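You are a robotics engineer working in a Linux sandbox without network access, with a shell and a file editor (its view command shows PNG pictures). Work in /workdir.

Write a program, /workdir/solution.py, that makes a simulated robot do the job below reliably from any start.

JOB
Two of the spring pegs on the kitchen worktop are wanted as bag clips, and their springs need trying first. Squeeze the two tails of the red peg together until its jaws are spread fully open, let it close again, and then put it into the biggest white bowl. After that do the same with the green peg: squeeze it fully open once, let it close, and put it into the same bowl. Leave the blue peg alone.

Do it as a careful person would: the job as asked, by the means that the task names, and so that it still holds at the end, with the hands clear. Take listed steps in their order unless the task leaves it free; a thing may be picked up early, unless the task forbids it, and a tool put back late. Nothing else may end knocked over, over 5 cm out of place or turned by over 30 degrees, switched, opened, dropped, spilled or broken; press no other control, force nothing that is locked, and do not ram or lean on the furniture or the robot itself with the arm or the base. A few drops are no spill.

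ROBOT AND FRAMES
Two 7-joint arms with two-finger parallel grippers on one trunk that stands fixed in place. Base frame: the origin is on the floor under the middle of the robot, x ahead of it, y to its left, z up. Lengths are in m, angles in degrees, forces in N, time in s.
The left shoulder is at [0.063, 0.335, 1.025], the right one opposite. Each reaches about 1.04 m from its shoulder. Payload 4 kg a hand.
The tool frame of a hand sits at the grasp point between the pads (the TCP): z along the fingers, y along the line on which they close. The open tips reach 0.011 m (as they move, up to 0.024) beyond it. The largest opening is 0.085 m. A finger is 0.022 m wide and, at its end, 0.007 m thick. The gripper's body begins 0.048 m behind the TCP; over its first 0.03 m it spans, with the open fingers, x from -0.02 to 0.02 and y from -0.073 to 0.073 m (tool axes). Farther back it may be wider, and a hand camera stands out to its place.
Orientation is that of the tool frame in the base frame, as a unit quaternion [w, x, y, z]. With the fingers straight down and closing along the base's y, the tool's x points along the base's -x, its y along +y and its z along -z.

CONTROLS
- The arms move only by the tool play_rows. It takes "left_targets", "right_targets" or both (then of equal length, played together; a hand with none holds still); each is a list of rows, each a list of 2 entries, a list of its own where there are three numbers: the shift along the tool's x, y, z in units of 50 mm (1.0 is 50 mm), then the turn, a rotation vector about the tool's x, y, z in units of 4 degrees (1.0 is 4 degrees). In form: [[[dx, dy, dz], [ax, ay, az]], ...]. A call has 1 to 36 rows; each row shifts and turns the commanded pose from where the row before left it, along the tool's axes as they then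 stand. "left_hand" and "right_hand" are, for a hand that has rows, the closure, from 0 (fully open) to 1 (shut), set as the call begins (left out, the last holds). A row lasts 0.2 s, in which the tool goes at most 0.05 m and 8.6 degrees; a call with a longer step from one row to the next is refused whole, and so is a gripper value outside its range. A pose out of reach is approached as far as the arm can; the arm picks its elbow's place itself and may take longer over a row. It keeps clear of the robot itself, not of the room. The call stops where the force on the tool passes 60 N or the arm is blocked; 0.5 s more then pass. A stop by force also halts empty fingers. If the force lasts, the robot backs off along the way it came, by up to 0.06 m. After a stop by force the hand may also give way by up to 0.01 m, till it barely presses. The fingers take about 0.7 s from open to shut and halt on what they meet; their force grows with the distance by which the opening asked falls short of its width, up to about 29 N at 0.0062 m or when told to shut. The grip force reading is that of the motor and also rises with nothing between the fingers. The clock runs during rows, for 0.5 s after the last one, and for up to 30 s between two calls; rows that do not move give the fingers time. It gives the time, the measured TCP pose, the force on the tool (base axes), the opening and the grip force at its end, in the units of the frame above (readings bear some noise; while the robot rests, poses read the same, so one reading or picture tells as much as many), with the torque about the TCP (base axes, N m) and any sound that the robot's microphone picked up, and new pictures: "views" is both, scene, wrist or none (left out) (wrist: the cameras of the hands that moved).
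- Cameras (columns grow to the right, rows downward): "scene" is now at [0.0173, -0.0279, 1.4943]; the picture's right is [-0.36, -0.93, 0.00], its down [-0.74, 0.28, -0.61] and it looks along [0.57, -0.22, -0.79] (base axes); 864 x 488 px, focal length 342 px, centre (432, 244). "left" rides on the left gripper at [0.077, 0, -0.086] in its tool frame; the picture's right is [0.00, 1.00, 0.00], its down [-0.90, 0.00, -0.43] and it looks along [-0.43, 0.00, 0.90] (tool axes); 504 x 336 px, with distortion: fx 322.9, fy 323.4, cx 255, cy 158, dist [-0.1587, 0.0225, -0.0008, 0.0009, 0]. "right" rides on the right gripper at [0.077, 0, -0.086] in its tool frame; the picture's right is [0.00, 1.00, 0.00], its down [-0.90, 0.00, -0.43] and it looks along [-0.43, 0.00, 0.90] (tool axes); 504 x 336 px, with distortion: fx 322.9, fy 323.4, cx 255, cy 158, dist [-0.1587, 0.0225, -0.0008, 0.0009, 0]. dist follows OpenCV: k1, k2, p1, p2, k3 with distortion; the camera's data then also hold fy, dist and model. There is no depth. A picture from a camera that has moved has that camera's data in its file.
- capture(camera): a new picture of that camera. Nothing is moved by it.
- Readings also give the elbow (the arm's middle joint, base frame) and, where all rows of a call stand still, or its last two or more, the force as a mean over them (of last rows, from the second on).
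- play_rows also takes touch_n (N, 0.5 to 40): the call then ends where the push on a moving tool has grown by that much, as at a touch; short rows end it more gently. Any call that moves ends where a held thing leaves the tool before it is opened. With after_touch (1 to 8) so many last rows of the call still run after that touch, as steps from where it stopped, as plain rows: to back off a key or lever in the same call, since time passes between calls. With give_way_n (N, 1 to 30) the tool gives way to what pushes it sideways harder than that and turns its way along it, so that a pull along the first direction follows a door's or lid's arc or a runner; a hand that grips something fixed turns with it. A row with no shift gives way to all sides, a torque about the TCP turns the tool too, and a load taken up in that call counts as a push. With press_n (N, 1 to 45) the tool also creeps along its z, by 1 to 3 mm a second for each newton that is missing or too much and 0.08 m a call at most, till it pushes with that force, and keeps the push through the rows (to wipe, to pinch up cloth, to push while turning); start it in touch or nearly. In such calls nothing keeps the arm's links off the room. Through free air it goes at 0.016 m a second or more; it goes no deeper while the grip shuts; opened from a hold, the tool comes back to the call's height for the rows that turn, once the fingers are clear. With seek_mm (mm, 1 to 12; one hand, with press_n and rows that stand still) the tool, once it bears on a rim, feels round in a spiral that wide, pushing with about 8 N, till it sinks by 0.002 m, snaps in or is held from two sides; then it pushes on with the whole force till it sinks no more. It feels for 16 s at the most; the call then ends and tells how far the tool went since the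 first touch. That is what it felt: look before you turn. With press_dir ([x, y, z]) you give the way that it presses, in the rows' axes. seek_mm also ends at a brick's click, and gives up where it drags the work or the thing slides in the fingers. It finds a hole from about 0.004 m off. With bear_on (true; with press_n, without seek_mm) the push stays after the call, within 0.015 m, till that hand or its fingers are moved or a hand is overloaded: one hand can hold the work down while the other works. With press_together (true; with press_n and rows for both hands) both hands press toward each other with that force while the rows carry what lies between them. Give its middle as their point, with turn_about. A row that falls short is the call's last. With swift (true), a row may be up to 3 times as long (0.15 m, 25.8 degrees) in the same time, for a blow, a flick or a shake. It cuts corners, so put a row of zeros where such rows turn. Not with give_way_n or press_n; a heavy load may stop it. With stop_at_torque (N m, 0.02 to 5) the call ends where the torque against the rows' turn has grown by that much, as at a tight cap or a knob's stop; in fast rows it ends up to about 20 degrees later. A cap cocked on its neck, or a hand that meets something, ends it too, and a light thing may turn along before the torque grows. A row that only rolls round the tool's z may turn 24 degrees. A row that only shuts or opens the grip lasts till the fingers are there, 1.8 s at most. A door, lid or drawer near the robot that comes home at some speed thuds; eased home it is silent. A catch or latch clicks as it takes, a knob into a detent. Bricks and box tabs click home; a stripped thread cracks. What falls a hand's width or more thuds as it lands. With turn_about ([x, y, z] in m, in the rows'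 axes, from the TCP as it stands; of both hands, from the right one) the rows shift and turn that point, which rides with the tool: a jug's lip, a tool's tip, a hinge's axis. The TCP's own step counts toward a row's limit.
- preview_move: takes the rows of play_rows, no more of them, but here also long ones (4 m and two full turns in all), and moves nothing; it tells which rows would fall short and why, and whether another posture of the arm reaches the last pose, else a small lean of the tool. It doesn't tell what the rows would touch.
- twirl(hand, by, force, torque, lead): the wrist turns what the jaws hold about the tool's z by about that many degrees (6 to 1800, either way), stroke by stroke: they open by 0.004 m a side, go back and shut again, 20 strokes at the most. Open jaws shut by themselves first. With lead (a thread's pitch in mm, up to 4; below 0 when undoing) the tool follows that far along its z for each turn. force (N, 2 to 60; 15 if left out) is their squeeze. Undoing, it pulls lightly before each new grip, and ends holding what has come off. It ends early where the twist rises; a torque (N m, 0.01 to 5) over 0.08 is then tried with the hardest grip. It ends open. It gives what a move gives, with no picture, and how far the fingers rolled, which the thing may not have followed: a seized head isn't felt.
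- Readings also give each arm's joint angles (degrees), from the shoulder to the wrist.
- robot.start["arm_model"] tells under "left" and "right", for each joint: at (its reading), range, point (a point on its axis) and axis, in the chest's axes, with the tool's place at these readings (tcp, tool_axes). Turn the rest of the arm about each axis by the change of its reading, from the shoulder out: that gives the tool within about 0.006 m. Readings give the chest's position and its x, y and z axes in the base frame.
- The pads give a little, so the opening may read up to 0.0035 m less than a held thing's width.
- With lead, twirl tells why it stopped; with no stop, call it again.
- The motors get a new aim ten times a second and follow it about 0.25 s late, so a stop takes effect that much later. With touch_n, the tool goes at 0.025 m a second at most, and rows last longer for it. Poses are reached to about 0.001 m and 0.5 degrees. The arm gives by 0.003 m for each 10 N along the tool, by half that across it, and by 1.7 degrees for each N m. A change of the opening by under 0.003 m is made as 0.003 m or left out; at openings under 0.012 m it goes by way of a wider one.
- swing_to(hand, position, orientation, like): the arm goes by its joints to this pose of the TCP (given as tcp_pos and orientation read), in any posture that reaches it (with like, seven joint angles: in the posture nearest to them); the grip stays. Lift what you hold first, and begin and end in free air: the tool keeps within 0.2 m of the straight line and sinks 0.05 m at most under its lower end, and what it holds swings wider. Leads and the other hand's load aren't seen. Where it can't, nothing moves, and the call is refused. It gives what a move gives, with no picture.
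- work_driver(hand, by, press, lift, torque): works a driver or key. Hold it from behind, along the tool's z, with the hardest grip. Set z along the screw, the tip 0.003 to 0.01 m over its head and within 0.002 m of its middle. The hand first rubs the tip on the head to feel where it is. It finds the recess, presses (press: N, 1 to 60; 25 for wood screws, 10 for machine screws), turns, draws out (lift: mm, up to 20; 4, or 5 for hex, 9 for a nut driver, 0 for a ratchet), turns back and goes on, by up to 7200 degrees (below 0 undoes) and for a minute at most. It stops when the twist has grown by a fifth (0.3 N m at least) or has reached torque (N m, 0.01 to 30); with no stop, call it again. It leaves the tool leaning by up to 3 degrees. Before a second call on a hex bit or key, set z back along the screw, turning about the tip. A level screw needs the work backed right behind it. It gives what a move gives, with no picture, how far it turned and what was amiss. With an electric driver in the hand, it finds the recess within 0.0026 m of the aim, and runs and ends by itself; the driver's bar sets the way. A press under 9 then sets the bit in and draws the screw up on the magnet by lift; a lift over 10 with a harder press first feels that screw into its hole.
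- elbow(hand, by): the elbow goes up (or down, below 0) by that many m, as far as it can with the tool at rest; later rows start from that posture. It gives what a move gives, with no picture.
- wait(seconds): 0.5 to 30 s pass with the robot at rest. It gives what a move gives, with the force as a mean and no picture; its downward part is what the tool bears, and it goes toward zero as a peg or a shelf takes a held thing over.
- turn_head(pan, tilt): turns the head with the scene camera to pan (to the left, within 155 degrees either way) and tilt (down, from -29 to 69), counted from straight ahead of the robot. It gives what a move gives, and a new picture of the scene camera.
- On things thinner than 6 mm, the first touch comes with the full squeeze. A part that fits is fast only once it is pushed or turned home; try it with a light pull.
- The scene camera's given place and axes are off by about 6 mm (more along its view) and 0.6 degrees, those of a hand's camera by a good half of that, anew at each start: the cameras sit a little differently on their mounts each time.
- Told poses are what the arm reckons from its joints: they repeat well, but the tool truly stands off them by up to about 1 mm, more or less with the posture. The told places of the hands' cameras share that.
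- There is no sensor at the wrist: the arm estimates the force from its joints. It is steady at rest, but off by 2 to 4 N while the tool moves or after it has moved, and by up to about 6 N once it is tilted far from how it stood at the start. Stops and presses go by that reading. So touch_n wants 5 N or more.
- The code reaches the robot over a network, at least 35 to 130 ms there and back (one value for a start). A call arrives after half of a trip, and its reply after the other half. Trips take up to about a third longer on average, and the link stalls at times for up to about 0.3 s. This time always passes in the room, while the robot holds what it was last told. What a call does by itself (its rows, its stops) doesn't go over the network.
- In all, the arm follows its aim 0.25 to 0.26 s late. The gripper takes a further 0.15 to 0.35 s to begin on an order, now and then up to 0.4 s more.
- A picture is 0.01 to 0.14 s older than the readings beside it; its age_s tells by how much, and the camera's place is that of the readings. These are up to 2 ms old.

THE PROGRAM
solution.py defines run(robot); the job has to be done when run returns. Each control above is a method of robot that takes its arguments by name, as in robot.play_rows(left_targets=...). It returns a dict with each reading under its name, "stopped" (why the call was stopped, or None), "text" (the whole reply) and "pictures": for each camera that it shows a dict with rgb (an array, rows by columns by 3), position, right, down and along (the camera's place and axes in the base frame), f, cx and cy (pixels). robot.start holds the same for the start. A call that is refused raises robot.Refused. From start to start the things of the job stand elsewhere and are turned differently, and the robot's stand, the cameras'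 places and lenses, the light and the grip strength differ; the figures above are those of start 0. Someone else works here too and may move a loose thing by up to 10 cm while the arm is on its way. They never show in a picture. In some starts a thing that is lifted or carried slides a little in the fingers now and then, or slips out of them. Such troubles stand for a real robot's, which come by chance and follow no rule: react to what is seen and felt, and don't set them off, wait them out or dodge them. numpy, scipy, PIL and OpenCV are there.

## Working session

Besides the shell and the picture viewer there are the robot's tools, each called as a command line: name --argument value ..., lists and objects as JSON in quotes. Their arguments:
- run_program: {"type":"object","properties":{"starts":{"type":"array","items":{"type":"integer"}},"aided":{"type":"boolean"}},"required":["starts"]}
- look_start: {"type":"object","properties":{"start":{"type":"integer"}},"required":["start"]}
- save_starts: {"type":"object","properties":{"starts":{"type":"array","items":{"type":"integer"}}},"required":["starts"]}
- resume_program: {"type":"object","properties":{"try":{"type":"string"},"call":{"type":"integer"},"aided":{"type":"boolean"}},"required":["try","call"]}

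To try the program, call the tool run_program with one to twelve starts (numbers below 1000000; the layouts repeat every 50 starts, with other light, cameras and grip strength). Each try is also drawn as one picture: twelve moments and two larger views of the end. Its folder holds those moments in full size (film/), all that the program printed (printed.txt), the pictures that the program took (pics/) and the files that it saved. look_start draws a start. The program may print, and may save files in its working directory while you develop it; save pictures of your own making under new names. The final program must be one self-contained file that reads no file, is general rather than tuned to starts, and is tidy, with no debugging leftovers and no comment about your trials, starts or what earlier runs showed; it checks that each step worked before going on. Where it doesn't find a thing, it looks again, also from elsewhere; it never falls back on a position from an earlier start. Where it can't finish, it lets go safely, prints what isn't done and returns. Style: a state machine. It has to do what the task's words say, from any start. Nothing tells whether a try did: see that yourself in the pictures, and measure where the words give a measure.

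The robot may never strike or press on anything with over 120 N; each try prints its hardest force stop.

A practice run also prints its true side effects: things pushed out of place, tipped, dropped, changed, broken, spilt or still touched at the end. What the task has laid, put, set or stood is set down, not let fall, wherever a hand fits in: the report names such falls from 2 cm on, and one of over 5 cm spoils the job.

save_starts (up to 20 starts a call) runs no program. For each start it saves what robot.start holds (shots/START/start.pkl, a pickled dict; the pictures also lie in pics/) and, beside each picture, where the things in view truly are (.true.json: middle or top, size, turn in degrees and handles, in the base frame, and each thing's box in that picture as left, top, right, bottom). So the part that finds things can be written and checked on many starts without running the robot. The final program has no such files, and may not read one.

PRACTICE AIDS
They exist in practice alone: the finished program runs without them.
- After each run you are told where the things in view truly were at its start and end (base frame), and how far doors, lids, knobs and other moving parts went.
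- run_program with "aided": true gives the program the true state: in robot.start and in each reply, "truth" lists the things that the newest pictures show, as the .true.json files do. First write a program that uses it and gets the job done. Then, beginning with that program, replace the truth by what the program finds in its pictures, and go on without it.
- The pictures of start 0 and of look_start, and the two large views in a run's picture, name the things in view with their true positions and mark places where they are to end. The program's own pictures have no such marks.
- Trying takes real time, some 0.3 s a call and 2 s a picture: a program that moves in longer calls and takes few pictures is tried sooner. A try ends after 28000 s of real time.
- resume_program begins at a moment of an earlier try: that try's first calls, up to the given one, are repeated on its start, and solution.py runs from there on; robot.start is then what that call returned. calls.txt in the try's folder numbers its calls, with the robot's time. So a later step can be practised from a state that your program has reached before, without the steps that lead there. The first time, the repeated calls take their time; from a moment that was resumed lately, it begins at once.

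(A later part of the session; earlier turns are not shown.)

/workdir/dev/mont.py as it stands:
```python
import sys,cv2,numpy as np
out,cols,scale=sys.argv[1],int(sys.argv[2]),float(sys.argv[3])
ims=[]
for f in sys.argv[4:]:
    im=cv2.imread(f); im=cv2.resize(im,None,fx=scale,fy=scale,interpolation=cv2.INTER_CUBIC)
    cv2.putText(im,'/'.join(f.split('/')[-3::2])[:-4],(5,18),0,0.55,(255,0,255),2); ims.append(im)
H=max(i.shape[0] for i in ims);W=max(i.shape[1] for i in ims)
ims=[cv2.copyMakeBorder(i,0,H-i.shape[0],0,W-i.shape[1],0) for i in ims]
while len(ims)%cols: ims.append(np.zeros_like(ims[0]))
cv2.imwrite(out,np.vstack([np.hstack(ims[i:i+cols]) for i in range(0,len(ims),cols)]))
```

run_program --starts '[5001,5106,5210,5313,5417,5522,5628,5733,5838,5942,6046,6148]'

```text
start 5001: the program ran to its end; ended at 225 s after 123 calls; force stops 0; side effects: none; picture: runs/054_start5001/film.png
truly, at the start (base frame, m): first peg lever middle [0.569, -0.056, 0.915], turned to -0.0 degrees (shut 0.0, open 24.0); clothes peg middle [0.567, -0.067, 0.915], turned -178.0 degrees; noodle bowl middle [0.651, -0.217, 0.946], turned -73.0 degrees; fifth peg lever middle [0.654, 0.082, 0.915], turned to -0.0 degrees (shut 0.0, open 24.0); clothes peg middle [0.654, 0.071, 0.915], turned -166.0 degrees; dipping dish middle [0.63, 0.2, 0.927], turned 180.0 degrees; fourth peg lever middle [0.591, -0.025, 0.915], turned to -0.0 degrees (shut 0.0, open 24.0); clothes peg middle [0.589, -0.036, 0.915], turned 180.0 degrees; dish sponge middle [0.595, 0.35, 0.925]; dipping sauce bottle middle [0.75, 0.2, 0.994], turned -90.0 degrees
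truly, at the end (base frame, m): clothes peg middle [0.651, -0.209, 0.919], turned 1.0 degrees; noodle bowl middle [0.651, -0.217, 0.946], turned -73.0 degrees; fifth peg lever middle [0.647, -0.216, 0.93], turned to -0.0 degrees (shut 0.0, open 24.0); clothes peg middle [0.657, -0.22, 0.93], turned -101.0 degrees; dish sponge middle [0.595, 0.35, 0.925]; green scouring sponge middle [0.595, 0.53, 0.922]; mango cube middle [0.662, -0.414, 0.925], turned -171.0 degrees; mango cube middle [0.663, -0.449, 0.925], turned -176.0 degrees; mango plate middle [0.68, -0.43, 0.919], turned 171.0 degrees; mango cube middle [0.699, -0.449, 0.925], turned 180.0 degrees; mango cube middle [0.7, -0.412, 0.925], turned -169.0 degrees
truly, parts that move: first peg lever turns from 0 (shut) to 24 (open) degrees: -0 at the start, -0 to 24 on the way, -0 at the end; fifth peg lever turns from 0 (shut) to 24 (open) degrees: -0 at the start, -0 to 24 on the way, -0 at the end; fourth peg lever turns from 0 (shut) to 24 (open) degrees: -0 at the start, -0 to -0 on the way, -0 at the end; steamer switch slides from 0 (shut) to 2 (open) mm: -0 at the start, -0 to -0 on the way, -0 at the end; blender speed dial turns from 0 (shut) to 120 (open) degrees: 0 at the start, 0 to 0 on the way, 0 at the end; blender drive turns from 0 (shut) to 180 (open) degrees: -0 at the start, -0 to -0 on the way, -0 at the end

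start 5106: the program ran to its end; ended at 185 s after 102 calls; force stops 0; side effects: none; picture: runs/054_start5106/film.png
truly, at the start (base frame, m): first peg lever middle [0.669, -0.012, 0.915], turned to -0.0 degrees (shut 0.0, open 24.0); clothes peg middle [0.664, -0.021, 0.915], turned 162.0 degrees; noodle bowl middle [0.609, -0.155, 0.946], turned 86.0 degrees; fifth peg lever middle [0.617, 0.158, 0.915], turned to -0.0 degrees (shut 0.0, open 24.0); clothes peg middle [0.613, 0.149, 0.915], turned 165.0 degrees; fourth peg lever middle [0.591, 0.025, 0.915], turned to -0.0 degrees (shut 0.0, open 24.0); clothes peg middle [0.589, 0.014, 0.915], turned 180.0 degrees; dipping dish middle [0.63, 0.25, 0.927], turned 180.0 degrees; dish sponge middle [0.595, 0.4, 0.925]
truly, at the end (base frame, m): first peg lever middle [0.606, -0.15, 0.919], turned to -0.0 degrees (shut 0.0, open 24.0); clothes peg middle [0.611, -0.159, 0.919], turned -141.0 degrees; noodle bowl middle [0.609, -0.155, 0.946], turned 86.0 degrees; fifth peg lever middle [0.609, -0.15, 0.93], turned to -0.0 degrees (shut 0.0, open 24.0); clothes peg middle [0.601, -0.157, 0.93], turned 141.0 degrees; dish sponge middle [0.595, 0.4, 0.925]; green scouring sponge middle [0.595, 0.58, 0.922]; mango cube middle [0.663, -0.399, 0.925], turned -176.0 degrees; mango cube middle [0.662, -0.364, 0.925], turned -171.0 degrees; dipping dish middle [0.63, 0.25, 0.927], turned 180.0 degrees; mango plate middle [0.68, -0.38, 0.919], turned 171.0 degrees; mango cube middle [0.699, -0.399, 0.925], turned 180.0 degrees; mango cube middle [0.7, -0.362, 0.925], turned -169.0 degrees
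truly, parts that move: first peg lever turns from 0 (shut) to 24 (open) degrees: -0 at the start, -0 to 24 on the way, -0 at the end; fifth peg lever turns from 0 (shut) to 24 (open) degrees: -0 at the start, -0 to 24 on the way, -0 at the end; fourth peg lever turns from 0 (shut) to 24 (open) degrees: -0 at the start, -0 to -0 on the way, -0 at the end; steamer switch slides from 0 (shut) to 2 (open) mm: -0 at the start, -0 to -0 on the way, -0 at the end; blender speed dial turns from 0 (shut) to 120 (open) degrees: 0 at the start, 0 to 0 on the way, 0 at the end; blender drive turns from 0 (shut) to 180 (open) degrees: -0 at the start, -0 to -0 on the way, -0 at the end

start 5210: the program ran to its end; ended at 202 s after 107 calls; force stops 0; side effects: none; picture: runs/054_start5210/film.png
truly, at the start (base frame, m): first peg lever middle [0.624, 0.113, 0.915], turned to -0.0 degrees (shut 0.0, open 24.0); clothes peg middle [0.613, 0.112, 0.915], turned 108.0 degrees; noodle bowl middle [0.539, -0.11, 0.946], turned 90.0 degrees; fifth peg lever middle [0.669, 0.095, 0.915], turned to -0.0 degrees (shut 0.0, open 24.0); clothes peg middle [0.658, 0.097, 0.915], turned 90.0 degrees; clothes peg middle [0.539, 0.064, 0.915], turned 180.0 degrees; fourth peg lever middle [0.541, 0.075, 0.915], turned to -0.0 degrees (shut 0.0, open 24.0); dipping dish middle [0.58, 0.3, 0.927], turned 180.0 degrees; dipping sauce bottle lid middle [0.7, 0.3, 1.073], turned -90.0 degrees; mango cube middle [0.612, -0.313, 0.925], turned -171.0 degrees
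truly, at the end (base frame, m): first peg lever middle [0.542, -0.107, 0.919], turned to -0.0 degrees (shut 0.0, open 24.0); clothes peg middle [0.533, -0.111, 0.919], turned 122.0 degrees; noodle bowl middle [0.539, -0.11, 0.946], turned 90.0 degrees; fifth peg lever middle [0.542, -0.114, 0.93], turned to -0.0 degrees (shut 0.0, open 24.0); clothes peg middle [0.533, -0.11, 0.93], turned 79.0 degrees; dish sponge middle [0.545, 0.45, 0.925]; dipping dish middle [0.58, 0.3, 0.927], turned 180.0 degrees; mango cube middle [0.613, -0.348, 0.925], turned -176.0 degrees; dipping sauce bottle lid middle [0.7, 0.3, 1.073], turned -90.0 degrees; mango cube middle [0.612, -0.313, 0.925], turned -171.0 degrees; mango plate middle [0.63, -0.33, 0.919], turned 171.0 degrees; mango cube middle [0.649, -0.349, 0.925], turned 180.0 degrees; mango cube middle [0.65, -0.312, 0.925], turned -169.0 degrees; dipping sauce bottle middle [0.7, 0.3, 0.994], turned -90.0 degrees
truly, parts that move: first peg lever turns from 0 (shut) to 24 (open) degrees: -0 at the start, -0 to 24 on the way, -0 at the end; fifth peg lever turns from 0 (shut) to 24 (open) degrees: -0 at the start, -0 to 24 on the way, -0 at the end; fourth peg lever turns from 0 (shut) to 24 (open) degrees: -0 at the start, -0 to -0 on the way, -0 at the end; steamer switch slides from 0 (shut) to 2 (open) mm: -0 at the start, -0 to -0 on the way, -0 at the end; blender speed dial turns from 0 (shut) to 120 (open) degrees: 0 at the start, 0 to 0 on the way, 0 at the end; blender drive turns from 0 (shut) to 180 (open) degrees: -0 at the start, -0 to -0 on the way, -0 at the end

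start 5313: the program ran to its end; ended at 179 s after 94 calls; force stops 0; side effects: none; picture: runs/054_start5313/film.png
truly, at the start (base frame, m): first peg lever middle [0.508, 0.131, 0.915], turned to -0.0 degrees (shut 0.0, open 24.0); clothes peg middle [0.519, 0.133, 0.915], turned -71.0 degrees; noodle bowl middle [0.648, -0.136, 0.946], turned 0.0 degrees; fifth peg lever middle [0.627, 0.0, 0.915], turned to -0.0 degrees (shut 0.0, open 24.0); clothes peg middle [0.629, 0.01, 0.915], turned -4.0 degrees; clothes peg middle [0.539, 0.014, 0.915], turned 180.0 degrees; fourth peg lever middle [0.541, 0.025, 0.915], turned to -0.0 degrees (shut 0.0, open 24.0); dipping dish middle [0.58, 0.25, 0.927], turned 180.0 degrees; dipping sauce bottle lid middle [0.7, 0.25, 1.073], turned -90.0 degrees; dish sponge middle [0.545, 0.4, 0.925]; dipping sauce bottle middle [0.7, 0.25, 0.994], turned -90.0 degrees; mango cube middle [0.612, -0.363, 0.925], turned -171.0 degrees; mango cube middle [0.613, -0.398, 0.925], turned -176.0 degrees
truly, at the end (base frame, m): first peg lever middle [0.645, -0.132, 0.919], turned to -0.0 degrees (shut 0.0, open 24.0); clothes peg middle [0.65, -0.141, 0.919], turned -141.0 degrees; noodle bowl middle [0.648, -0.136, 0.946], turned 0.0 degrees; fifth peg lever middle [0.641, -0.137, 0.93], turned to -0.0 degrees (shut 0.0, open 24.0); clothes peg middle [0.649, -0.13, 0.93], turned -40.0 degrees; dish sponge middle [0.545, 0.4, 0.925]; green scouring sponge middle [0.545, 0.58, 0.922]; mango cube middle [0.613, -0.398, 0.925], turned -176.0 degrees; mango cube middle [0.612, -0.363, 0.925], turned -171.0 degrees; mango plate middle [0.63, -0.38, 0.919], turned 171.0 degrees; dipping dish middle [0.58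, 0.25, 0.927], turned 180.0 degrees; mango cube middle [0.649, -0.399, 0.925], turned 180.0 degrees; mango cube middle [0.65, -0.362, 0.925], turned -169.0 degrees; dipping sauce bottle lid middle [0.7, 0.25, 1.073], turned -90.0 degrees; dipping sauce bottle middle [0.7, 0.25, 0.994], turned -90.0 degrees
truly, parts that move: first peg lever turns from 0 (shut) to 24 (open) degrees: -0 at the start, -0 to 24 on the way, -0 at the end; fifth peg lever turns from 0 (shut) to 24 (open) degrees: -0 at the start, -0 to 24 on the way, -0 at the end; fourth peg lever turns from 0 (shut) to 24 (open) degrees: -0 at the start, -0 to -0 on the way, -0 at the end; steamer switch slides from 0 (shut) to 2 (open) mm: -0 at the start, -0 to -0 on the way, -0 at the end; blender speed dial turns from 0 (shut) to 120 (open) degrees: 0 at the start, 0 to 0 on the way, 0 at the end; blender drive turns from 0 (shut) to 180 (open) degrees: -0 at the start, -0 to -0 on the way, -0 at the end

start 5417: the program ran to its end; ended at 174 s after 94 calls; force stops 0; side effects: none; picture: runs/054_start5417/film.png
truly, at the start (base frame, m): first peg lever middle [0.714, 0.108, 0.915], turned to -0.0 degrees (shut 0.0, open 24.0); clothes peg middle [0.719, 0.099, 0.915], turned -141.0 degrees; noodle bowl middle [0.597, -0.147, 0.946], turned 8.0 degrees; fifth peg lever middle [0.661, 0.037, 0.915], turned to -0.0 degrees (shut 0.0, open 24.0); clothes peg middle [0.663, 0.048, 0.915], turned 5.0 degrees; dipping dish middle [0.58, 0.25, 0.927], turned -180.0 degrees; dipping sauce bottle lid middle [0.7, 0.25, 1.073], turned -90.0 degrees; dish sponge middle [0.545, 0.4, 0.925]; fourth peg lever middle [0.541, 0.025, 0.915], turned to -0.0 degrees (shut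 0.0, open 24.0); dipping sauce bottle middle [0.7, 0.25, 0.994], turned -90.0 degrees; clothes peg middle [0.539, 0.014, 0.915], turned -180.0 degrees; mango cube middle [0.612, -0.363, 0.925], turned -171.0 degrees; mango cube middle [0.613, -0.398, 0.925], turned -176.0 degrees; mango cube middle [0.65, -0.362, 0.925], turned -169.0 degrees; mango plate middle [0.63, -0.38, 0.919], turned 171.0 degrees
truly, at the end (base frame, m): first peg lever middle [0.595, -0.143, 0.919], turned to -0.0 degrees (shut 0.0, open 24.0); clothes peg middle [0.6, -0.153, 0.919], turned -141.0 degrees; noodle bowl middle [0.597, -0.147, 0.946], turned 8.0 degrees; fifth peg lever middle [0.59, -0.147, 0.93], turned to -0.0 degrees (shut 0.0, open 24.0); clothes peg middle [0.6, -0.147, 0.93], turned -79.0 degrees; dish sponge middle [0.545, 0.4, 0.925]; green scouring sponge middle [0.545, 0.58, 0.922]; mango cube middle [0.613, -0.398, 0.925], turned -176.0 degrees; mango cube middle [0.612, -0.363, 0.925], turned -171.0 degrees; mango plate middle [0.63, -0.38, 0.919], turned 171.0 degrees; dipping dish middle [0.58, 0.25, 0.927], turned -180.0 degrees; mango cube middle [0.649, -0.399, 0.925], turned 180.0 degrees; mango cube middle [0.65, -0.362, 0.925], turned -169.0 degrees; dipping sauce bottle lid middle [0.7, 0.25, 1.073], turned -90.0 degrees; dipping sauce bottle middle [0.7, 0.25, 0.994], turned -90.0 degrees
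truly, parts that move: first peg lever turns from 0 (shut) to 24 (open) degrees: -0 at the start, -0 to 24 on the way, -0 at the end; fifth peg lever turns from 0 (shut) to 24 (open) degrees: -0 at the start, -0 to 24 on the way, -0 at the end; fourth peg lever turns from 0 (shut) to 24 (open) degrees: -0 at the start, -0 to -0 on the way, -0 at the end; steamer switch slides from 0 (shut) to 2 (open) mm: -0 at the start, -0 to -0 on the way, -0 at the end; blender speed dial turns from 0 (shut) to 120 (open) degrees: 0 at the start, 0 to 0 on the way, 0 at the end; blender drive turns from 0 (shut) to 180 (open) degrees: -0 at the start, -0 to -0 on the way, -0 at the end

start 5522: the program ran to its end; ended at 177 s after 95 calls; force stops 0; side effects: none; picture: runs/054_start5522/film.png
truly, at the start (base frame, m): first peg lever middle [0.66, 0.135, 0.915], turned to -0.0 degrees (shut 0.0, open 24.0); clothes peg middle [0.669, 0.141, 0.915], turned -41.0 degrees; noodle bowl middle [0.558, -0.162, 0.946], turned -18.0 degrees; fifth peg lever middle [0.667, -0.002, 0.915], turned to -0.0 degrees (shut 0.0, open 24.0); clothes peg middle [0.657, 0.002, 0.915], turned 81.0 degrees; green scouring sponge middle [0.545, 0.58, 0.922]; clothes peg middle [0.539, 0.014, 0.915], turned 180.0 degrees; fourth peg lever middle [0.541, 0.025, 0.915], turned to -0.0 degrees (shut 0.0, open 24.0); dish sponge middle [0.545, 0.4, 0.925]
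truly, at the end (base frame, m): first peg lever middle [0.555, -0.162, 0.919], turned to -0.0 degrees (shut 0.0, open 24.0); clothes peg middle [0.565, -0.159, 0.919], turned -60.0 degrees; noodle bowl middle [0.558, -0.162, 0.946], turned -18.0 degrees; fifth peg lever middle [0.562, -0.165, 0.93], turned to -0.0 degrees (shut 0.0, open 24.0); clothes peg middle [0.554, -0.159, 0.93], turned 62.0 degrees; dish sponge middle [0.545, 0.4, 0.925]; green scouring sponge middle [0.545, 0.58, 0.922]; mango cube middle [0.613, -0.398, 0.925], turned -176.0 degrees; mango cube middle [0.612, -0.363, 0.925], turned -171.0 degrees; mango plate middle [0.63, -0.38, 0.919], turned 171.0 degrees; dipping dish middle [0.58, 0.25, 0.927], turned 180.0 degrees; mango cube middle [0.649, -0.399, 0.925], turned 180.0 degrees; mango cube middle [0.65, -0.362, 0.925], turned -169.0 degrees; dipping sauce bottle lid middle [0.7, 0.25, 1.073], turned -90.0 degrees; dipping sauce bottle middle [0.7, 0.25, 0.994], turned -90.0 degrees
truly, parts that move: first peg lever turns from 0 (shut) to 24 (open) degrees: -0 at the start, -0 to 24 on the way, -0 at the end; fifth peg lever turns from 0 (shut) to 24 (open) degrees: -0 at the start, -0 to 24 on the way, -0 at the end; fourth peg lever turns from 0 (shut) to 24 (open) degrees: -0 at the start, -0 to -0 on the way, -0 at the end; steamer switch slides from 0 (shut) to 2 (open) mm: -0 at the start, -0 to -0 on the way, -0 at the end; blender speed dial turns from 0 (shut) to 120 (open) degrees: 0 at the start, 0 to 0 on the way, 0 at the end; blender drive turns from 0 (shut) to 180 (open) degrees: -0 at the start, -0 to -0 on the way, -0 at the end

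start 5628: the program ran to its end; ended at 272 s after 147 calls; force stops 0; side effects: none; picture: runs/054_start5628/film.png
truly, at the start (base frame, m): first peg lever middle [0.62, 0.039, 0.915], turned to -0.0 degrees (shut 0.0, open 24.0); clothes peg middle [0.611, 0.032, 0.915], turned 138.0 degrees; noodle bowl middle [0.594, -0.186, 0.946], turned -159.0 degrees; fifth peg lever middle [0.623, 0.11, 0.915], turned to -0.0 degrees (shut 0.0, open 24.0); clothes peg middle [0.63, 0.102, 0.915], turned -130.0 degrees; dipping dish middle [0.58, 0.2, 0.927], turned 180.0 degrees; clothes peg middle [0.539, -0.036, 0.915], turned 180.0 degrees; fourth peg lever middle [0.541, -0.025, 0.915], turned to -0.0 degrees (shut 0.0, open 24.0); dipping sauce bottle lid middle [0.7, 0.2, 1.073], turned -90.0 degrees; dish sponge middle [0.545, 0.35, 0.925]; dipping sauce bottle middle [0.7, 0.2, 0.994], turned -90.0 degrees
truly, at the end (base frame, m): first peg lever middle [0.598, -0.181, 0.919], turned to -0.0 degrees (shut 0.0, open 24.0); clothes peg middle [0.592, -0.19, 0.919], turned 161.0 degrees; noodle bowl middle [0.594, -0.186, 0.946], turned -159.0 degrees; fifth peg lever middle [0.6, -0.184, 0.93], turned to -0.0 degrees (shut 0.0, open 24.0); clothes peg middle [0.589, -0.184, 0.93], turned 100.0 degrees; dish sponge middle [0.545, 0.35, 0.925]; green scouring sponge middle [0.545, 0.53, 0.922]; mango cube middle [0.613, -0.448, 0.925], turned -176.0 degrees; mango cube middle [0.612, -0.413, 0.925], turned -171.0 degrees; mango plate middle [0.63, -0.43, 0.919], turned 171.0 degrees; mango cube middle [0.649, -0.449, 0.925], turned 180.0 degrees; mango cube middle [0.65, -0.412, 0.925], turned -169.0 degrees; dipping dish middle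 [0.58, 0.2, 0.927], turned 180.0 degrees; dipping sauce bottle lid middle [0.7, 0.2, 1.073], turned -90.0 degrees
truly, parts that move: first peg lever turns from 0 (shut) to 24 (open) degrees: -0 at the start, -0 to 24 on the way, -0 at the end; fifth peg lever turns from 0 (shut) to 24 (open) degrees: -0 at the start, -0 to 24 on the way, -0 at the end; fourth peg lever turns from 0 (shut) to 24 (open) degrees: -0 at the start, -0 to -0 on the way, -0 at the end; steamer switch slides from 0 (shut) to 2 (open) mm: -0 at the start, -0 to -0 on the way, -0 at the end; blender speed dial turns from 0 (shut) to 120 (open) degrees: 0 at the start, 0 to 0 on the way, 0 at the end; blender drive turns from 0 (shut) to 180 (open) degrees: -0 at the start, -0 to -0 on the way, -0 at the end
Trouble: the red peg is not where it was

start 5733: the program ran to its end; ended at 223 s after 119 calls; force stops 0; side effects: none; picture: runs/054_start5733/film.png
truly, at the start (base frame, m): first peg lever middle [0.606, 0.038, 0.915], turned to -0.0 degrees (shut 0.0, open 24.0); clothes peg middle [0.613, 0.03, 0.915], turned -130.0 degrees; noodle bowl middle [0.621, -0.154, 0.946], turned 56.0 degrees; fifth peg lever middle [0.694, 0.166, 0.915], turned to -0.0 degrees (shut 0.0, open 24.0); clothes peg middle [0.703, 0.161, 0.915], turned -106.0 degrees; dipping dish middle [0.58, 0.25, 0.927], turned 180.0 degrees; dipping sauce bottle lid middle [0.7, 0.25, 1.073], turned -90.0 degrees; clothes peg middle [0.539, 0.014, 0.915], turned 180.0 degrees; dish sponge middle [0.545, 0.4, 0.925]; fourth peg lever middle [0.541, 0.025, 0.915], turned to -0.0 degrees (shut 0.0, open 24.0); dipping sauce bottle middle [0.7, 0.25, 0.994], turned -90.0 degrees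; mango cube middle [0.612, -0.363, 0.925], turned -171.0 degrees; green scouring sponge middle [0.545, 0.58, 0.922]
truly, at the end (base frame, m): first peg lever middle [0.624, -0.149, 0.919], turned to -0.0 degrees (shut 0.0, open 24.0); clothes peg middle [0.618, -0.158, 0.919], turned 160.0 degrees; noodle bowl middle [0.621, -0.154, 0.946], turned 56.0 degrees; fifth peg lever middle [0.616, -0.151, 0.93], turned to -0.0 degrees (shut 0.0, open 24.0); clothes peg middle [0.621, -0.16, 0.93], turned -140.0 degrees; dish sponge middle [0.545, 0.4, 0.925]; green scouring sponge middle [0.545, 0.58, 0.922]; mango cube middle [0.613, -0.398, 0.925], turned -176.0 degrees; mango cube middle [0.612, -0.363, 0.925], turned -171.0 degrees; mango plate middle [0.63, -0.38, 0.919], turned 171.0 degrees; dipping dish middle [0.58, 0.25, 0.927], turned 180.0 degrees; mango cube middle [0.649, -0.399, 0.925], turned 180.0 degrees; mango cube middle [0.65, -0.362, 0.925], turned -169.0 degrees; dipping sauce bottle lid middle [0.7, 0.25, 1.073], turned -90.0 degrees; dipping sauce bottle middle [0.7, 0.25, 0.994], turned -90.0 degrees
truly, parts that move: first peg lever turns from 0 (shut) to 24 (open) degrees: -0 at the start, -0 to 24 on the way, -0 at the end; fifth peg lever turns from 0 (shut) to 24 (open) degrees: -0 at the start, -0 to 24 on the way, -0 at the end; fourth peg lever turns from 0 (shut) to 24 (open) degrees: -0 at the start, -0 to -0 on the way, -0 at the end; steamer switch slides from 0 (shut) to 2 (open) mm: -0 at the start, -0 to -0 on the way, -0 at the end; blender speed dial turns from 0 (shut) to 120 (open) degrees: 0 at the start, 0 to 0 on the way, 0 at the end; blender drive turns from 0 (shut) to 180 (open) degrees: -0 at the start, -0 to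 -0 on the way, -0 at the end

start 5838: the program ran to its end; ended at 269 s after 143 calls; force stops 0; side effects: none; picture: runs/054_start5838/film.png
truly, at the start (base frame, m): clothes peg middle [0.759, 0.239, 0.915], turned 83.0 degrees; noodle bowl middle [0.589, -0.153, 0.946], turned 167.0 degrees; fifth peg lever middle [0.482, 0.307, 0.915], turned to -0.0 degrees (shut 0.0, open 24.0); clothes peg middle [0.493, 0.307, 0.915], turned -79.0 degrees; clothes peg middle [0.539, 0.014, 0.915], turned 180.0 degrees; fourth peg lever middle [0.541, 0.025, 0.915], turned to -0.0 degrees (shut 0.0, open 24.0); dipping sauce bottle lid middle [0.7, 0.25, 1.073], turned -90.0 degrees; dipping dish middle [0.58, 0.25, 0.927], turned 180.0 degrees; steamer switch middle [0.777, 0.04, 0.945], slid to -0.0 (shut 0.0, open 0.002); dipping sauce bottle middle [0.7, 0.25, 0.994], turned -90.0 degrees; dish sponge middle [0.545, 0.4, 0.925]; rice cup middle [0.8, -0.18, 0.953], turned -167.0 degrees; mango cube middle [0.612, -0.363, 0.925], turned -171.0 degrees; steamer lid middle [0.89, 0.04, 1.099], turned -90.0 degrees
truly, at the end (base frame, m): clothes peg middle [0.588, -0.147, 0.919], turned 1.0 degrees; noodle bowl middle [0.589, -0.153, 0.946], turned 167.0 degrees; fifth peg lever middle [0.583, -0.154, 0.93], turned to -0.0 degrees (shut 0.0, open 24.0); clothes peg middle [0.591, -0.161, 0.93], turned -121.0 degrees; dish sponge middle [0.545, 0.4, 0.925]; green scouring sponge middle [0.545, 0.58, 0.922]; mango cube middle [0.613, -0.398, 0.925], turned -176.0 degrees; mango cube middle [0.612, -0.363, 0.925], turned -171.0 degrees; mango plate middle [0.63, -0.38, 0.919], turned 171.0 degrees; dipping dish middle [0.58, 0.25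, 0.927], turned 180.0 degrees; mango cube middle [0.649, -0.399, 0.925], turned 180.0 degrees; mango cube middle [0.65, -0.362, 0.925], turned -169.0 degrees; dipping sauce bottle lid middle [0.7, 0.25, 1.073], turned -90.0 degrees; dipping sauce bottle middle [0.7, 0.25, 0.994], turned -90.0 degrees
truly, parts that move: fifth peg lever turns from 0 (shut) to 24 (open) degrees: -0 at the start, -0 to 24 on the way, -0 at the end; fourth peg lever turns from 0 (shut) to 24 (open) degrees: -0 at the start, -0 to -0 on the way, -0 at the end; steamer switch slides from 0 (shut) to 2 (open) mm: -0 at the start, -0 to -0 on the way, -0 at the end; first peg lever turns from 0 (shut) to 24 (open) degrees: -0 at the start, -0 to 24 on the way, -0 at the end; blender speed dial turns from 0 (shut) to 120 (open) degrees: 0 at the start, 0 to 0 on the way, 0 at the end; blender drive turns from 0 (shut) to 180 (open) degrees: -0 at the start, -0 to -0 on the way, -0 at the end

start 5942: the program ran to its end; ended at 190 s after 102 calls; force stops 0; side effects: none; picture: runs/054_start5942/film.png
truly, at the start (base frame, m): first peg lever middle [0.527, 0.106, 0.915], turned to -0.0 degrees (shut 0.0, open 24.0); clothes peg middle [0.527, 0.117, 0.915], turned 6.0 degrees; noodle bowl middle [0.596, -0.223, 0.946], turned -165.0 degrees; fifth peg lever middle [0.614, 0.052, 0.915], turned to -0.0 degrees (shut 0.0, open 24.0); clothes peg middle [0.603, 0.051, 0.915], turned 103.0 degrees; dipping dish middle [0.58, 0.2, 0.927], turned 180.0 degrees; dipping sauce bottle lid middle [0.7, 0.2, 1.073], turned -90.0 degrees; dish sponge middle [0.545, 0.35, 0.925]; clothes peg middle [0.539, -0.036, 0.915], turned 180.0 degrees; fourth peg lever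 middle [0.541, -0.025, 0.915], turned to -0.0 degrees (shut 0.0, open 24.0); dipping sauce bottle middle [0.7, 0.2, 0.994], turned -90.0 degrees; green scouring sponge middle [0.545, 0.53, 0.922]
truly, at the end (base frame, m): clothes peg middle [0.594, -0.219, 0.919], turned 22.0 degrees; noodle bowl middle [0.596, -0.223, 0.946], turned -165.0 degrees; fifth peg lever middle [0.6, -0.229, 0.93], turned to -0.0 degrees (shut 0.0, open 24.0); clothes peg middle [0.592, -0.222, 0.93], turned 61.0 degrees; dish sponge middle [0.545, 0.35, 0.925]; green scouring sponge middle [0.545, 0.53, 0.922]; mango cube middle [0.612, -0.413, 0.925], turned -171.0 degrees; mango cube middle [0.613, -0.448, 0.925], turned -176.0 degrees; mango plate middle [0.63, -0.43, 0.919], turned 171.0 degrees; mango cube middle [0.649, -0.449, 0.925], turned 180.0 degrees; mango cube middle [0.65, -0.412, 0.925], turned -169.0 degrees; dipping dish middle [0.58, 0.2, 0.927], turned 180.0 degrees; dipping sauce bottle lid middle [0.7, 0.2, 1.073], turned -90.0 degrees
truly, parts that move: first peg lever turns from 0 (shut) to 24 (open) degrees: -0 at the start, -0 to 24 on the way, -0 at the end; fifth peg lever turns from 0 (shut) to 24 (open) degrees: -0 at the start, -0 to 24 on the way, -0 at the end; fourth peg lever turns from 0 (shut) to 24 (open) degrees: -0 at the start, -0 to -0 on the way, -0 at the end; steamer switch slides from 0 (shut) to 2 (open) mm: -0 at the start, -0 to -0 on the way, -0 at the end; blender speed dial turns from 0 (shut) to 120 (open) degrees: 0 at the start, 0 to 0 on the way, 0 at the end; blender drive turns from 0 (shut) to 180 (open) degrees: -0 at the start, -0 to -0 on the way, -0 at the end

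start 6046: the program ran to its end; ended at 226 s after 115 calls; force stops 0; side effects: none; picture: runs/054_start6046/film.png
truly, at the start (base frame, m): first peg lever middle [0.649, 0.091, 0.915], turned to -0.0 degrees (shut 0.0, open 24.0); clothes peg middle [0.65, 0.101, 0.915], turned 5.0 degrees; noodle bowl middle [0.69, -0.17, 0.946], turned 171.0 degrees; fifth peg lever middle [0.555, -0.104, 0.915], turned to -0.0 degrees (shut 0.0, open 24.0); clothes peg middle [0.565, -0.107, 0.915], turned -95.0 degrees; green scouring sponge middle [0.595, 0.53, 0.922]; clothes peg middle [0.589, -0.036, 0.915], turned 180.0 degrees; fourth peg lever middle [0.591, -0.025, 0.915], turned to -0.0 degrees (shut 0.0, open 24.0); mango cube middle [0.662, -0.414, 0.925], turned -171.0 degrees; dish sponge middle [0.595, 0.35, 0.925]; mango cube middle [0.663, -0.449, 0.925], turned -176.0 degrees; mango plate middle [0.68, -0.43, 0.919], turned 171.0 degrees; mango cube middle [0.7, -0.412, 0.925], turned -169.0 degrees; mango cube middle [0.699, -0.449, 0.925], turned 180.0 degrees
truly, at the end (base frame, m): noodle bowl middle [0.69, -0.17, 0.946], turned 171.0 degrees; fifth peg lever middle [0.686, -0.164, 0.93], turned to -0.0 degrees (shut 0.0, open 24.0); clothes peg middle [0.695, -0.168, 0.93], turned -101.0 degrees; dish sponge middle [0.595, 0.35, 0.925]; green scouring sponge middle [0.595, 0.53, 0.922]; mango cube middle [0.662, -0.414, 0.925], turned -171.0 degrees; mango cube middle [0.663, -0.449, 0.925], turned -176.0 degrees; mango plate middle [0.68, -0.43, 0.919], turned 171.0 degrees; mango cube middle [0.699, -0.449, 0.925], turned 180.0 degrees; mango cube middle [0.7, -0.412, 0.925], turned -169.0 degrees
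truly, parts that move: first peg lever turns from 0 (shut) to 24 (open) degrees: -0 at the start, -0 to 24 on the way, -0 at the end; fifth peg lever turns from 0 (shut) to 24 (open) degrees: -0 at the start, -0 to 24 on the way, -0 at the end; fourth peg lever turns from 0 (shut) to 24 (open) degrees: -0 at the start, -0 to -0 on the way, -0 at the end; steamer switch slides from 0 (shut) to 2 (open) mm: -0 at the start, -0 to -0 on the way, -0 at the end; blender speed dial turns from 0 (shut) to 120 (open) degrees: 0 at the start, 0 to 0 on the way, 0 at the end; blender drive turns from 0 (shut) to 180 (open) degrees: -0 at the start, -0 to -0 on the way, -0 at the end

start 6148: the program ran to its end; ended at 258 s after 135 calls; force stops 0; side effects: none; picture: runs/054_start6148/film.png
truly, at the start (base frame, m): first peg lever middle [0.725, 0.208, 0.915], turned to -0.0 degrees (shut 0.0, open 24.0); clothes peg middle [0.727, 0.198, 0.915], turned -156.0 degrees; noodle bowl middle [0.704, -0.067, 0.946], turned 89.0 degrees; fifth peg lever middle [0.785, 0.155, 0.915], turned to -0.0 degrees (shut 0.0, open 24.0); clothes peg middle [0.794, 0.15, 0.915], turned -110.0 degrees; dipping dish middle [0.63, 0.3, 0.927], turned 180.0 degrees; fourth peg lever middle [0.591, 0.075, 0.915], turned to -0.0 degrees (shut 0.0, open 24.0); clothes peg middle [0.589, 0.064, 0.915], turned 180.0 degrees; dipping sauce bottle lid middle [0.75, 0.3, 1.073], turned -90.0 degrees; dish sponge middle [0.595, 0.45, 0.925]; dipping sauce bottle middle [0.75, 0.3, 0.994], turned -90.0 degrees; mango cube middle [0.662, -0.314, 0.925], turned -171.0 degrees
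truly, at the end (base frame, m): first peg lever middle [0.707, -0.064, 0.919], turned to -0.0 degrees (shut 0.0, open 24.0); clothes peg middle [0.699, -0.07, 0.919], turned 138.0 degrees; noodle bowl middle [0.704, -0.067, 0.946], turned 89.0 degrees; fifth peg lever middle [0.7, -0.066, 0.93], turned to -0.0 degrees (shut 0.0, open 24.0); clothes peg middle [0.705, -0.057, 0.93], turned -22.0 degrees; dish sponge middle [0.595, 0.45, 0.925]; green scouring sponge middle [0.595, 0.63, 0.922]; dipping dish middle [0.63, 0.3, 0.927], turned 180.0 degrees; mango cube middle [0.663, -0.349, 0.925], turned -176.0 degrees; mango cube middle [0.662, -0.314, 0.925], turned -171.0 degrees; dipping sauce bottle lid middle [0.75, 0.3, 1.073], turned -90.0 degrees; mango plate middle [0.68, -0.33, 0.919], turned 171.0 degrees; mango cube middle [0.699, -0.349, 0.925], turned 180.0 degrees
truly, parts that move: first peg lever turns from 0 (shut) to 24 (open) degrees: -0 at the start, -0 to 24 on the way, -0 at the end; fifth peg lever turns from 0 (shut) to 24 (open) degrees: -0 at the start, -0 to 24 on the way, -0 at the end; fourth peg lever turns from 0 (shut) to 24 (open) degrees: -0 at the start, -0 to -0 on the way, -0 at the end; steamer switch slides from 0 (shut) to 2 (open) mm: -0 at the start, -0 to -0 on the way, -0 at the end; blender speed dial turns from 0 (shut) to 120 (open) degrees: 0 at the start, 0 to 0 on the way, 0 at the end; blender drive turns from 0 (shut) to 180 (open) degrees: -0 at the start, -0 to -0 on the way, -0 at the end
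```

```bash
cd /workdir && cp solution.py dev/final_054.py && python3 dev/mont.py dev/m054.png 4 0.8 $(for d in runs/054_*; do ls $d/pics/*.png | tail -1; done); for d in runs/054_*; do echo $d: $(cat $d/printed.txt); done; ls runs/054_start5628/pics | grep png | head -40; sed -n 18,32p runs/054_start5628/calls.txt | cut -c1-220
```

```text
runs/054_start5001:
runs/054_start5106:
runs/054_start5210:
runs/054_start5313:
runs/054_start5417:
runs/054_start5522:
runs/054_start5628: Trouble: the red peg is not where it was
runs/054_start5733:
runs/054_start5838:
runs/054_start5942:
runs/054_start6046:
runs/054_start6148:
000_left.png
000_right.png
000_scene.png
005_left.png
006_left.png
007_left.png
008_left.png
010_left.png
011_left.png
012_left.png
015_right.png
016_right.png
017_right.png
019_right.png
020_right.png
021_right.png
023_right.png
030_left.png
034_left.png
037_left.png
045_left.png
051_left.png
060_right.png
064_right.png
067_right.png
070_right.png
074_right.png
077_right.png
081_right.png
088_left.png
089_left.png
090_left.png
091_left.png
093_left.png
094_left.png
095_left.png
098_right.png
099_right.png
100_right.png
101_right.png
18 43.0 s play_rows
19 50.0 s preview_move
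20 54.2 s play_rows
21 55.5 s play_rows
22 56.3 s play_rows
23 59.8 s play_rows
24 61.0 s play_rows
25 61.8 s play_rows
26 63.2 s play_rows
27 64.4 s play_rows
28 65.2 s play_rows
29 66.6 s play_rows
30 68.1 s play_rows
31 68.7 s preview_move
32 71.5 s play_rows
```

View /workdir/dev/m054.png

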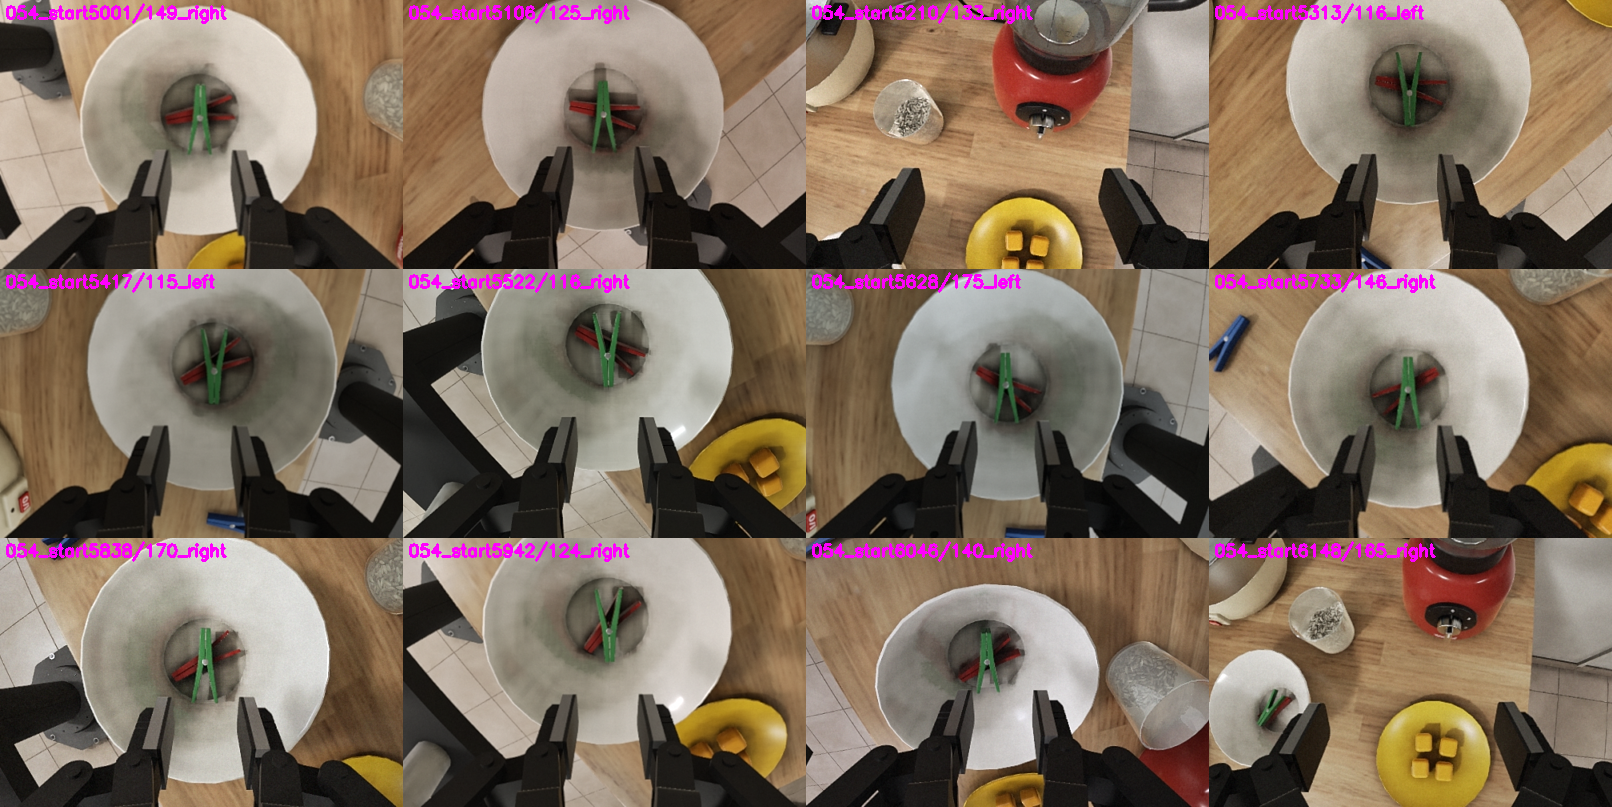

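```bash
cd /workdir && python3 dev/mont.py dev/m054b.png 4 0.8 $(for n in 030_left 034_left 037_left 045_left 051_left 060_right 064_right 067_right 070_right 074_right 077_right 081_right; do echo runs/054_start5628/pics/$n.png; done)
```

```text
(no output)
```

View /workdir/dev/m054b.png

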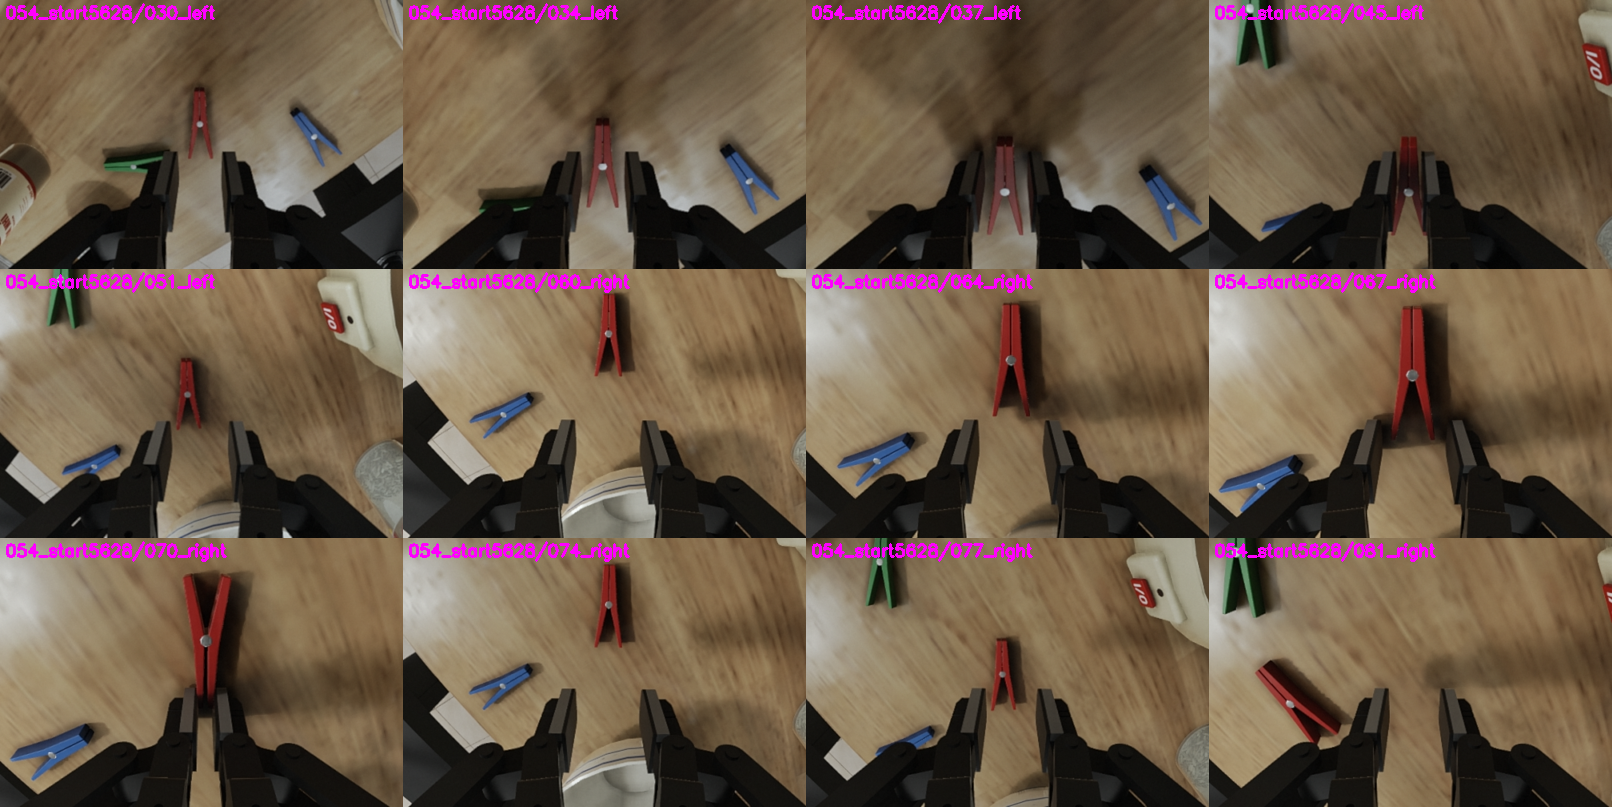

